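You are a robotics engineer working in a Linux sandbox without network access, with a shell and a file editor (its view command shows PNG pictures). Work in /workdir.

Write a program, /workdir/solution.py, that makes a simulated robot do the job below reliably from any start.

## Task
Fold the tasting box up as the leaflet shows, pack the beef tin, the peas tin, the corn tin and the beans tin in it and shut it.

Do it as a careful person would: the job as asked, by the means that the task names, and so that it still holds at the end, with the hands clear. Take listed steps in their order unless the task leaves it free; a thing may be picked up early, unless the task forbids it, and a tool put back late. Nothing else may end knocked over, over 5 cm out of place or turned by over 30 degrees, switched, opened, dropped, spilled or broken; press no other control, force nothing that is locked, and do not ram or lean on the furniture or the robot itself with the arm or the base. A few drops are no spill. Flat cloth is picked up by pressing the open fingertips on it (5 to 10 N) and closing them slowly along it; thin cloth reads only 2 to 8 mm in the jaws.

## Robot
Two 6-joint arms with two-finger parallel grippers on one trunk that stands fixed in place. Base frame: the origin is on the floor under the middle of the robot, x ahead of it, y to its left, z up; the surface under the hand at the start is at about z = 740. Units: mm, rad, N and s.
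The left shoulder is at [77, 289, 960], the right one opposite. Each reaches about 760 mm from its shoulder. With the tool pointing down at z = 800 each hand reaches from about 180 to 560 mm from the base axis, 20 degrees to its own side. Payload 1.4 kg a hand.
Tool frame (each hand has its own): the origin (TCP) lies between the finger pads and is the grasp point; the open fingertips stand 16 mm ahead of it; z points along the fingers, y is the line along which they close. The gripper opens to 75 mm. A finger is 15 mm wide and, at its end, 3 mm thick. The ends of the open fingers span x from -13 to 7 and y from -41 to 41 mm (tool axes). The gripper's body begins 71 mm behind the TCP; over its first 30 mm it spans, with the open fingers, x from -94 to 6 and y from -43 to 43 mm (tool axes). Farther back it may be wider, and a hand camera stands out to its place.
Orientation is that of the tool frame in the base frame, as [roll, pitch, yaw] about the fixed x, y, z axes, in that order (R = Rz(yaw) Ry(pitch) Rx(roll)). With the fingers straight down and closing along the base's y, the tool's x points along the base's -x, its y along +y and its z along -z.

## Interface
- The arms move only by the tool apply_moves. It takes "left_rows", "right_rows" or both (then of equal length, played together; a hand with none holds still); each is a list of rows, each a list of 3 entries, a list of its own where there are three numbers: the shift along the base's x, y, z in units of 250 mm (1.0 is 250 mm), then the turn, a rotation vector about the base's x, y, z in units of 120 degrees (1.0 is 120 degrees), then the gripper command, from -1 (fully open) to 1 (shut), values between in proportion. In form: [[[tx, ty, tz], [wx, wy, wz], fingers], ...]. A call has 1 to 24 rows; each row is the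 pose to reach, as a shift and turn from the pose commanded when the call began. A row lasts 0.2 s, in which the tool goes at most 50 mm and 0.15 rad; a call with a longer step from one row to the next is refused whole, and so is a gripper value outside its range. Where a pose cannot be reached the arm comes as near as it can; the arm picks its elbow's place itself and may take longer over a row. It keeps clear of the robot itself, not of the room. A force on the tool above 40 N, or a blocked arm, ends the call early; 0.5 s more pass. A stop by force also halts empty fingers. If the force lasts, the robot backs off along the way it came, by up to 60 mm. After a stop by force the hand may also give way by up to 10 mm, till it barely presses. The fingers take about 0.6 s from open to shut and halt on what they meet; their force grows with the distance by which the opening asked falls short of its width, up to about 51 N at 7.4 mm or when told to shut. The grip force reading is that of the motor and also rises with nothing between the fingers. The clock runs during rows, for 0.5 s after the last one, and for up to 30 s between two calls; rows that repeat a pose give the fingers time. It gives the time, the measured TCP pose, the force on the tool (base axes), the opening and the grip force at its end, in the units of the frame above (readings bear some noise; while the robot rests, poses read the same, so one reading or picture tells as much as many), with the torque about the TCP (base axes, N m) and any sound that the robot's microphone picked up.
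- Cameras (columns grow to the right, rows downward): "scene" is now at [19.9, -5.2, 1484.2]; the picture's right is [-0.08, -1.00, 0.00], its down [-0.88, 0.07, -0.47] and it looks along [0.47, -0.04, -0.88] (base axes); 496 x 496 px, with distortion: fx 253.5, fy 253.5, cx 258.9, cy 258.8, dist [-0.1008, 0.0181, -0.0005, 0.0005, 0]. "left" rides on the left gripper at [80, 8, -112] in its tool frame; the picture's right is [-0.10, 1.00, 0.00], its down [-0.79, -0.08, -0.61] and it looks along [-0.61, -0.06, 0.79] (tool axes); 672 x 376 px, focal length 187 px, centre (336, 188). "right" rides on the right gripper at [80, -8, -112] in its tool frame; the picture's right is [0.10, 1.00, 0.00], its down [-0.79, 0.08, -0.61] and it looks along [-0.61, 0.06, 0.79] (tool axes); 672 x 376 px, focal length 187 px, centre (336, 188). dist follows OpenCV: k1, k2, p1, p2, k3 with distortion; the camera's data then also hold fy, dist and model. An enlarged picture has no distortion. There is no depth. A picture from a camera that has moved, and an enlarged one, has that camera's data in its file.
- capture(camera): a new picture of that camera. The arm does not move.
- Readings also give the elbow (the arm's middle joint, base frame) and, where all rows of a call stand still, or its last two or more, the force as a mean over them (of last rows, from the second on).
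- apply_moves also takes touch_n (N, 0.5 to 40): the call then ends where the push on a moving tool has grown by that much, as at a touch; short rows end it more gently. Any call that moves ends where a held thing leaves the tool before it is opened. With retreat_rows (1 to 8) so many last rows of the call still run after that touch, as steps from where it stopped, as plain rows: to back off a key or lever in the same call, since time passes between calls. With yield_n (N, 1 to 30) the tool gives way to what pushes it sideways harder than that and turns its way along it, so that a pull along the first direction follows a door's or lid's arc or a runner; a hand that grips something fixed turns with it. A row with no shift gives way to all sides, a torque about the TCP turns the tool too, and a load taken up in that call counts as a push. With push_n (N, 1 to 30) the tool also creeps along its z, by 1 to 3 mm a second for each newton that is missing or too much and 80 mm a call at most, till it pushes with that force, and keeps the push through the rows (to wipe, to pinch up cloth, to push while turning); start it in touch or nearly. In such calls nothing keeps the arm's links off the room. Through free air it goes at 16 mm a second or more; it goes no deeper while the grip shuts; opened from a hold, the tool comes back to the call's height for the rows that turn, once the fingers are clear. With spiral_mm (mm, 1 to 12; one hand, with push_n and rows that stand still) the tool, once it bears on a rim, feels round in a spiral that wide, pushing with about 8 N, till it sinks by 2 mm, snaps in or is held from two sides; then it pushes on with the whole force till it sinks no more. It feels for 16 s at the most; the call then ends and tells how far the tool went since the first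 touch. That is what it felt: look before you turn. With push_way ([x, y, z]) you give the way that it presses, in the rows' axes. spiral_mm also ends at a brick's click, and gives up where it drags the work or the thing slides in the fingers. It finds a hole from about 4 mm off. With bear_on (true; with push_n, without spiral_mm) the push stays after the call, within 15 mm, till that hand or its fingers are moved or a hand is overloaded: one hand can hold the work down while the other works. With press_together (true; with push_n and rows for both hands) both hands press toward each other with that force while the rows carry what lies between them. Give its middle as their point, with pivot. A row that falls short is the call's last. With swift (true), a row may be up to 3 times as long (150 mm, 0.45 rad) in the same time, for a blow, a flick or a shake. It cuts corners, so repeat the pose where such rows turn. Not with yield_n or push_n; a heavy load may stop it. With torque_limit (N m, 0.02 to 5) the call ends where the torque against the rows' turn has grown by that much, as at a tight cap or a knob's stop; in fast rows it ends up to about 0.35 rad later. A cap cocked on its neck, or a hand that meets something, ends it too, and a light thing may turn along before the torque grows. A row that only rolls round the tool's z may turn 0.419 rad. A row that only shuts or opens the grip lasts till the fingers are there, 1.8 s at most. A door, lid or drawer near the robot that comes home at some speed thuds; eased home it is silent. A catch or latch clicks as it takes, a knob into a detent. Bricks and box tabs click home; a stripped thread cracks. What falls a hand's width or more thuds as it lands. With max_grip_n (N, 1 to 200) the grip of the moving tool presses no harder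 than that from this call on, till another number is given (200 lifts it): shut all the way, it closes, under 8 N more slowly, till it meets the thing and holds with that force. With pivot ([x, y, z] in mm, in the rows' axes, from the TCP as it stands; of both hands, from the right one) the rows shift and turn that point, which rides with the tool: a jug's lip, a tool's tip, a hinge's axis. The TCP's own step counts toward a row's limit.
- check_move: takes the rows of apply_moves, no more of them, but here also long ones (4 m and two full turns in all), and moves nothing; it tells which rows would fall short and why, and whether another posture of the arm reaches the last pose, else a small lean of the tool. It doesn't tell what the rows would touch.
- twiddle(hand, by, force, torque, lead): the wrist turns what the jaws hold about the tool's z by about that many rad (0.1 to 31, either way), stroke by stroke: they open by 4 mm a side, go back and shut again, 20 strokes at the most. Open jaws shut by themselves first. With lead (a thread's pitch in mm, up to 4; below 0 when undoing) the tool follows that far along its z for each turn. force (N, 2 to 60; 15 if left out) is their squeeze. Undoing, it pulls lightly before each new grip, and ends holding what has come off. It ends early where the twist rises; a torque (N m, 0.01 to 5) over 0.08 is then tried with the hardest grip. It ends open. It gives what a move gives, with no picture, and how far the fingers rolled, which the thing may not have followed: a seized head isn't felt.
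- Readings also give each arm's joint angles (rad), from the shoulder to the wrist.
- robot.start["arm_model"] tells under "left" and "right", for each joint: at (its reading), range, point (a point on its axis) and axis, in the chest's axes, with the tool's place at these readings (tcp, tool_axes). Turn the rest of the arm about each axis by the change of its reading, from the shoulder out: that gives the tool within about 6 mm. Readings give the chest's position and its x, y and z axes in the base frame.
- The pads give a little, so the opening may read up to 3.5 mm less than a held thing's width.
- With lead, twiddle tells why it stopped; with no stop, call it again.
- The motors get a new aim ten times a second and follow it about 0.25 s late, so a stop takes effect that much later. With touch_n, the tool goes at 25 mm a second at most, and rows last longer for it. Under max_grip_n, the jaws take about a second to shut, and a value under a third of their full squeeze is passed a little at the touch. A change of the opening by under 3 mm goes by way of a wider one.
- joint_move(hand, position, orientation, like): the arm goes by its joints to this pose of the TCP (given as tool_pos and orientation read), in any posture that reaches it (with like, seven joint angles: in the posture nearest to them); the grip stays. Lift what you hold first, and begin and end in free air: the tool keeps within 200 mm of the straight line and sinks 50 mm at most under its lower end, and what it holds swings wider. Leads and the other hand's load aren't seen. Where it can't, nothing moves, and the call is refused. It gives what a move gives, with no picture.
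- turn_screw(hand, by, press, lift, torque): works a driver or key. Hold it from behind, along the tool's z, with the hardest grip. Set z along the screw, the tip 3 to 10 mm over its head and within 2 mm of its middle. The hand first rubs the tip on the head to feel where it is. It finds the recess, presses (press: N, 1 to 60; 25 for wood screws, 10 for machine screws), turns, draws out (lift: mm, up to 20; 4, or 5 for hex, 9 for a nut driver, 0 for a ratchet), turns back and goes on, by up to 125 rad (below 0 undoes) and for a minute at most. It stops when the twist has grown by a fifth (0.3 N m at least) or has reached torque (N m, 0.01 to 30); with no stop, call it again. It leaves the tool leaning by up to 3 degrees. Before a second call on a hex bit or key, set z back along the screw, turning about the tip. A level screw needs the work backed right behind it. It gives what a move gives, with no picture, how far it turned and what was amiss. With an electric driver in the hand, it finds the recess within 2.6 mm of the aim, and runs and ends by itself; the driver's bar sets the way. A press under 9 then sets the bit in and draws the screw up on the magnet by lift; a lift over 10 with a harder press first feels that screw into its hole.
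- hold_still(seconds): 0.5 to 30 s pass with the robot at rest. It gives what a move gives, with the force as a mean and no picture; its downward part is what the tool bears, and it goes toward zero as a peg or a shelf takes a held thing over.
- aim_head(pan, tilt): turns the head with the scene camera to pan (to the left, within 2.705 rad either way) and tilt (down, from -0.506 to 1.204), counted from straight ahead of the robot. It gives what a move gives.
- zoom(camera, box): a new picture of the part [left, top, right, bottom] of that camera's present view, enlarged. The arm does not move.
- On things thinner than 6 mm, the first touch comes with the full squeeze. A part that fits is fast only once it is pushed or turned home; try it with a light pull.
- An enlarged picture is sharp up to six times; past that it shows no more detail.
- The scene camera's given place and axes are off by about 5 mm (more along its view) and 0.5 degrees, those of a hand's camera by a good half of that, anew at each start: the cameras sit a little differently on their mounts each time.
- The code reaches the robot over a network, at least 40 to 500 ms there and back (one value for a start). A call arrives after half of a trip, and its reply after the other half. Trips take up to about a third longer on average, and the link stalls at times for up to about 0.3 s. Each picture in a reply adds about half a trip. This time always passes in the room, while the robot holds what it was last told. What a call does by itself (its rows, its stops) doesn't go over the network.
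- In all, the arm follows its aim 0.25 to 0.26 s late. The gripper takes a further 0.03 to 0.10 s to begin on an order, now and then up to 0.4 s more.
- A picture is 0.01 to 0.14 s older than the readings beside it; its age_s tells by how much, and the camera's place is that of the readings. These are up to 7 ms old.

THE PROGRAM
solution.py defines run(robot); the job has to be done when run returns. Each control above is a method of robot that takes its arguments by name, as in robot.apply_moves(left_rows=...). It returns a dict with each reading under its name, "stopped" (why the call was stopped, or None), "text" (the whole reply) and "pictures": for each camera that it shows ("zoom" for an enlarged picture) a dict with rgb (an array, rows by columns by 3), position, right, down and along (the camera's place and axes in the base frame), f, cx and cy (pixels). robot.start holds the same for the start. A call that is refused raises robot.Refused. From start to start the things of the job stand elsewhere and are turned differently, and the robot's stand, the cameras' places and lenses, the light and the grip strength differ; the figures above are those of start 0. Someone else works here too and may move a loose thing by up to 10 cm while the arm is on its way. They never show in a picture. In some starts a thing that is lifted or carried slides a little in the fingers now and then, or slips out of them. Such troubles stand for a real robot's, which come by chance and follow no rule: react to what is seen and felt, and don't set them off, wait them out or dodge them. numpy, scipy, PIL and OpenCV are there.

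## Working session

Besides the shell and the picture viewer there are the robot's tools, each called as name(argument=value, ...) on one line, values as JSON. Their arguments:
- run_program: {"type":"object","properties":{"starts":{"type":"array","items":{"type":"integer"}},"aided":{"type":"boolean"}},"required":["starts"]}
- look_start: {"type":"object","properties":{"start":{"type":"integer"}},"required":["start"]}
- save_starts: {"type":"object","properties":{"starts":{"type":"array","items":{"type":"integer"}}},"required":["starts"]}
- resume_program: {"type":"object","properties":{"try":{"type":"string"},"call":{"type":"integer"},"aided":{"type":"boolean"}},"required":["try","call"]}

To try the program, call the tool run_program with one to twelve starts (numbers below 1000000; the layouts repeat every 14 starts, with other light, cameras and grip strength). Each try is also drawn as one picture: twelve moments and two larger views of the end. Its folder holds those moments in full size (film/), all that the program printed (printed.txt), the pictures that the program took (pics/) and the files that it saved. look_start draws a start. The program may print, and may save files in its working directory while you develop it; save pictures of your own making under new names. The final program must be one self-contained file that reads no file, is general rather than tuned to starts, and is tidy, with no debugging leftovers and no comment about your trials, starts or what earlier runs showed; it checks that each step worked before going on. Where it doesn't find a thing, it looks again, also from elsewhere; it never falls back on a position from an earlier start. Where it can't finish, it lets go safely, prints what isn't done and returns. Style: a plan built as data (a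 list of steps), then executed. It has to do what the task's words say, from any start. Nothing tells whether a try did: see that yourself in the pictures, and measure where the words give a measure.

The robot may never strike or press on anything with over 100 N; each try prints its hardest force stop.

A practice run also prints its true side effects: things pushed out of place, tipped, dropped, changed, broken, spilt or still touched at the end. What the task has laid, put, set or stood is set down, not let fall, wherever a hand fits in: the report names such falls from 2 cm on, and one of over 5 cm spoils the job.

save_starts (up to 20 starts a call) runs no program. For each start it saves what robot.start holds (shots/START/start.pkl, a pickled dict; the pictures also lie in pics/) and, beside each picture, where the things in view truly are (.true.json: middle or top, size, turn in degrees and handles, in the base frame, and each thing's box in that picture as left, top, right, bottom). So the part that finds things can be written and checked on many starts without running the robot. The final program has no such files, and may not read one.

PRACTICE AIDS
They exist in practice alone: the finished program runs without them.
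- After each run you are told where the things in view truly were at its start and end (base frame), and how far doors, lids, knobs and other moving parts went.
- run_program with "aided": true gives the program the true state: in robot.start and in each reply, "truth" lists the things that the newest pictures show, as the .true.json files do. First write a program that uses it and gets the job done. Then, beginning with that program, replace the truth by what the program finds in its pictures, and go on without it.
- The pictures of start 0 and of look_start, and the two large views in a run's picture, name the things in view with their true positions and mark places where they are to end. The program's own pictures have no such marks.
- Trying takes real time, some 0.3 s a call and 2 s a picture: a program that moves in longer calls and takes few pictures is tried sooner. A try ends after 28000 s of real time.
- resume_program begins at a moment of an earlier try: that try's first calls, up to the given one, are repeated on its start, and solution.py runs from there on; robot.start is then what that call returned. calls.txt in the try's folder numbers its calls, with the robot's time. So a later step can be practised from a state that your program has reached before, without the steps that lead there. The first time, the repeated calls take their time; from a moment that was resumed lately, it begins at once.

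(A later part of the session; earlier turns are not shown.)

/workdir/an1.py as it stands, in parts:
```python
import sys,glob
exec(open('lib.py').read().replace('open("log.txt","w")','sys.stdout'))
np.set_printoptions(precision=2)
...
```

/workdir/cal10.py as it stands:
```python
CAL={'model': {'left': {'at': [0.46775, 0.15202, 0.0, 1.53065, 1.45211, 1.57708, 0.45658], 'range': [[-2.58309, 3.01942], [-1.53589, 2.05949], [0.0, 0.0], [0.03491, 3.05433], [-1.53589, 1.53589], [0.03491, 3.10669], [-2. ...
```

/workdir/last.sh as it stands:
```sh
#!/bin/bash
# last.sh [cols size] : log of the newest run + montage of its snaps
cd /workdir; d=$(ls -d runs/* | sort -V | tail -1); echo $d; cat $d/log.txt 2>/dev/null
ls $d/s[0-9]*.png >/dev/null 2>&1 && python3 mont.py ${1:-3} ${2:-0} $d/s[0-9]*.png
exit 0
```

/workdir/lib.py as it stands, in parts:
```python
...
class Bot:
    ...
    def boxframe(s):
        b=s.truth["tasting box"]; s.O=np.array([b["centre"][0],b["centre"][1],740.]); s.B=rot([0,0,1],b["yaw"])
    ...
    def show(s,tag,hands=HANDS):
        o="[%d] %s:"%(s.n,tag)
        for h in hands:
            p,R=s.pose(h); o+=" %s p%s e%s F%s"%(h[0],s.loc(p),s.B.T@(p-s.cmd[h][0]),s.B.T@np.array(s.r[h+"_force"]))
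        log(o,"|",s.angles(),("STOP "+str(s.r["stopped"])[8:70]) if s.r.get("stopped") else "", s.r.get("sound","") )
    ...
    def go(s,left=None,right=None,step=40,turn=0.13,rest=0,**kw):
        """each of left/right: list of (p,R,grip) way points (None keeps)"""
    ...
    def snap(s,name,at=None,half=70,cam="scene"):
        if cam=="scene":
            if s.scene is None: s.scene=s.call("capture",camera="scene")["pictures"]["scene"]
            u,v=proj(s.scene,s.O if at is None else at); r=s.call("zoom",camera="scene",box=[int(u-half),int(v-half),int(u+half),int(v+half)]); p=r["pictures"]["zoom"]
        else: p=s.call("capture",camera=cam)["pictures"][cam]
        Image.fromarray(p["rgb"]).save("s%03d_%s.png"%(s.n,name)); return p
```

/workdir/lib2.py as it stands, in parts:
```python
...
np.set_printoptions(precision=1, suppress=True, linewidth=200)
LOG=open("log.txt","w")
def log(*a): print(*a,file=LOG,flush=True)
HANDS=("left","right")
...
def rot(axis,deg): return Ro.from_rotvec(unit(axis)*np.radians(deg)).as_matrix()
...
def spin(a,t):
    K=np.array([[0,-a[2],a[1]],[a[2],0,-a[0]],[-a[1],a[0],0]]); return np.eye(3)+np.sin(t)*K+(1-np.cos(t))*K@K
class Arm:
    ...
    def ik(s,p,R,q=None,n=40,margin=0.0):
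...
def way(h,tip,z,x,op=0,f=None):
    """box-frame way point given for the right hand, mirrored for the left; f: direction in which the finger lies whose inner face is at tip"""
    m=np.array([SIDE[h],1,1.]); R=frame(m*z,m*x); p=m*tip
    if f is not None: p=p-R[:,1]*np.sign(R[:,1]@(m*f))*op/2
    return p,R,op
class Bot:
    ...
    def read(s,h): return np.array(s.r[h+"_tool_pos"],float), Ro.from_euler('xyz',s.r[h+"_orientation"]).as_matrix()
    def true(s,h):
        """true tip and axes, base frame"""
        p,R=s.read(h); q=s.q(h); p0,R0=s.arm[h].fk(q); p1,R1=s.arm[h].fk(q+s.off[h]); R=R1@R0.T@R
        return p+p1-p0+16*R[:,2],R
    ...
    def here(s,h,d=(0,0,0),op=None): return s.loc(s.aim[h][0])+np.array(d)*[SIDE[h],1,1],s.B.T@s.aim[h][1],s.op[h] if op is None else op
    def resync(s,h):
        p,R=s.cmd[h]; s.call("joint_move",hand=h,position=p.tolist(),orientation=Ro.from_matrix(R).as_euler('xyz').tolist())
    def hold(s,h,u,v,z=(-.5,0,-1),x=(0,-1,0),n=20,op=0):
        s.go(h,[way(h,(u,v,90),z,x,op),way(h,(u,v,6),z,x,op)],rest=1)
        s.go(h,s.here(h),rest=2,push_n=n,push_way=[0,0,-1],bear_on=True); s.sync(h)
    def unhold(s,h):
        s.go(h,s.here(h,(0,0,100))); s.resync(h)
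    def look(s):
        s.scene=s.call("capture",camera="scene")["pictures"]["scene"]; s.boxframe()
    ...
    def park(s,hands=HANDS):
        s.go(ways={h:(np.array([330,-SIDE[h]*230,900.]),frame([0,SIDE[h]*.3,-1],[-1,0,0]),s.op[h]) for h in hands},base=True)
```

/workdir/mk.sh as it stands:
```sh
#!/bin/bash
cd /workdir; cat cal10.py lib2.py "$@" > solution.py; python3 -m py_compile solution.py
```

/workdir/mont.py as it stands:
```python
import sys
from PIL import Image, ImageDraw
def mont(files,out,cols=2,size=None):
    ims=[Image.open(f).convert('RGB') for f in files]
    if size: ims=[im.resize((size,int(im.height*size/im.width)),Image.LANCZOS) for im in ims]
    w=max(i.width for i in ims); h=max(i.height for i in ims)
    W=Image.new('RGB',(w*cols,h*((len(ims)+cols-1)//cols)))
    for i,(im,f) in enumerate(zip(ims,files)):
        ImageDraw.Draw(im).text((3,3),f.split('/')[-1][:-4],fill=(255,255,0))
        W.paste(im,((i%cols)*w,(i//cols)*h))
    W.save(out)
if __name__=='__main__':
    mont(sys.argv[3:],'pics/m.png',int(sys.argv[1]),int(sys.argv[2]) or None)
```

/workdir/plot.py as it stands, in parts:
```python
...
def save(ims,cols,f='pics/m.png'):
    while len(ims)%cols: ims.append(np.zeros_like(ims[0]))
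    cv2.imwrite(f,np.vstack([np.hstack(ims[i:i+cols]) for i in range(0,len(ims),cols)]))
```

```bash
cd /workdir && ./last.sh 2
```

```text
runs/018_start10
14 75 -3 100 | tilt7 low(134,-1.0) F(11,5) up(133,9) RS=10 ; tilt8 low(128,-1.6) F(10,6) up(127,10) RS=4 rest 0.0
14 75 -9 100 | tilt5 low(139,-2.4) F(12,13) up(128,8) RS=9 ; tilt5 low(139,-2.5) F(12,13) up(129,8) RS=9 rest 0.2
14 75 -9 85 | tilt4 low(128,-2.6) F(14,13) up(127,9) RS=11 ; tilt4 low(130,-2.7) F(13,14) up(127,9) RS=10 rest 0.0
14 75 -6 112 | tilt9 low(136,-1.4) F(9,8) up(121,12) RS=0 ; tilt9 low(134,-1.5) F(7,8) up(129,10) RS=3 rest 0.0
25 75 -3 100 | tilt16 low(138,-1.7) F(15,17) up(133,5) RS=4 ; tilt18 low(132,-1.3) F(13,14) up(128,6) RS=2 rest 0.0
25 75 -9 100 | tilt16 low(138,-2.7) F(16,27) up(128,6) RS=2 ; tilt16 low(139,-2.9) F(16,24) up(120,9) RS=1 rest 0.0
25 75 -9 85 | tilt13 low(138,-2.9) F(19,27) up(127,4) RS=4 ; tilt13 low(139,-3.0) F(19,26) up(127,3) RS=4 rest 0.3
25 75 -6 112 | tilt19 low(140,-1.7) F(13,17) up(118,11) RS=0 ; tilt19 low(140,-2.0) F(14,19) up(118,11) RS=0 rest 0.0
35 75 -3 100 | tilt26 low(139,-1.6) F(21,27) up(134,2) RS=0 ; tilt27 low(137,-1.5) F(20,28) up(129,3) RS=2 rest 0.0
[131] stopped: r p[107,-1,17] e[0,0,0] F[1,0,7] o75 | RBE=1 box[1 0 1] y-86 t0 STOP in row 5 (right hand): the force on the tool passed its limit  
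35 75 -9 100 | tilt27 low(137,-3.9) F(22,33) up(129,4) RS=3 ; tilt27 low(141,-0.2) F(1,7) up(126,2) RS=0 rest 0.7
[136] stopped: r p[106,-2,19] e[0,0,0] F[3,-1,10] o75 | RS=1 box[1 0 1] y-86 t0 STOP in row 5 (right hand): the force on the tool passed its limit  
[141] stopped: r p[108,-3,19] e[0,0,0] F[4,1,12] o75 |  box[0 0 1] y-88 t0 STOP in row 5 (right hand): the force on the tool passed its limit  
[142] stopped: r p[97,-3,20] e[0,0,0] F[-2,4,0] o75 |  box[-10  -1   2] y-89 t0 STOP in row 3 (right hand): the force on the tool passed its limit  
35 75 -9 85 | tilt31 low(138,-0.1) F(3,10) up(89,9) RS=-0 ; tilt32 low(140,-0.1) F(4,12) up(129,1) RS=-0 rest -0.0
35 75 -6 112 | tilt28 low(145,-1.7) F(18,30) up(122,10) RS=-0 ; tilt28 low(145,-1.8) F(19,31) up(123,10) RS=-0 rest -0.0
5 75 -3 100 | tilt-2 low(134,4.6) F(13,9) up(113,12) RS=0 ; tilt-1 low(129,3.0) F(12,9) up(114,12) RS=0 rest 0.2
5 75 -9 100 | tilt-4 low(144,5.8) F(15,21) up(111,12) RS=0 ; tilt-4 low(143,5.4) F(15,19) up(110,12) RS=0 rest 0.2
5 75 -9 85 | tilt-7 low(140,9.1) F(17,20) up(95,13) RS=0 ; tilt-7 low(141,9.5) F(18,21) up(96,12) RS=0 rest 0.2
5 75 -6 112 | tilt0 low(135,0.8) F(8,9) up(120,10) RS=0 ; tilt1 low(135,0.5) F(8,11) up(121,12) RS=0 rest 0.2
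14 0 -3 100 | tilt4 low(141,-2.0) F(14,16) up(135,5) RS=6 ; tilt5 low(140,-2.4) F(13,16) up(132,4) RS=5 rest 0.7
14 0 -9 100 | tilt3 low(145,-3.6) F(16,27) up(132,7) RS=8 ; tilt4 low(144,-3.2) F(16,25) up(132,6) RS=6 rest 0.5
[236] stopped: r p[131,-6,1] e[0,0,0] F[0,0,1] o0 |  box[-2  0  1] y-89 t0 STOP in row 1 (left hand): the force on the tool passed its limit a 
14 0 -9 85 | tilt1 low(143,-3.8) F(18,29) up(130,3) RS=4 ; tilt0 low(143,-3.6) F(18,28) up(131,1) RS=1 rest 0.3
14 0 -6 112 | tilt8 low(139,-2.6) F(13,22) up(128,7) RS=1 ; tilt8 low(139,-2.5) F(13,21) up(130,5) RS=5 rest 0.6
22 0 -3 100 | tilt13 low(139,-2.6) F(21,29) up(134,1) RS=0 ; tilt13 low(137,-2.7) F(22,29) up(131,1) RS=0 rest 0.0
[271] stopped: r p[133,-2,0] e[0,0,0] F[1,1,11] o0 | RBE=1 box[0 0 1] y-90 t0 STOP in row 5 (right hand): the force on the tool passed its limit  
[276] stopped: r p[146,-5,-1] e[0,0,0] F[4,2,13] o0 | RBE=1 box[1 0 1] y-90 t0 STOP in row 5 (right hand): the force on the tool passed its limit  
22 0 -9 100 | tilt15 low(133,0.1) F(1,11) up(127,3) RS=-0 ; tilt15 low(146,-1.3) F(4,13) up(103,9) RS=-0 rest -0.0
[281] stopped: r p[142,-5,-1] e[0,0,0] F[4,2,12] o0 | RBE=1 box[0 0 1] y-91 t0 STOP in row 4 (right hand): the force on the tool passed its limit  
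[286] stopped: r p[139,-6,-1] e[0,0,0] F[3,2,13] o0 | RBE=1 RFE=1 box[0 0 1] y-93 t0 STOP in row 5 (right hand): the force on the tool passed its limit  
22 0 -9 85 | tilt18 low(142,-0.9) F(4,12) up(88,9) RS=-0 ; tilt18 low(139,-0.8) F(3,13) up(86,10) RS=-0 rest -0.0
[296] stopped: r p[141,-4,-1] e[0,0,0] F[5,0,12] o0 | RBE=1 box[0 0 1] y-95 t0 STOP in row 3 (right hand): the force on the tool passed its limit  
22 0 -6 112 | tilt17 low(138,-5.4) F(20,32) up(123,4) RS=-0 ; tilt17 low(141,-1.0) F(5,12) up(116,7) RS=-0 rest -0.0
```

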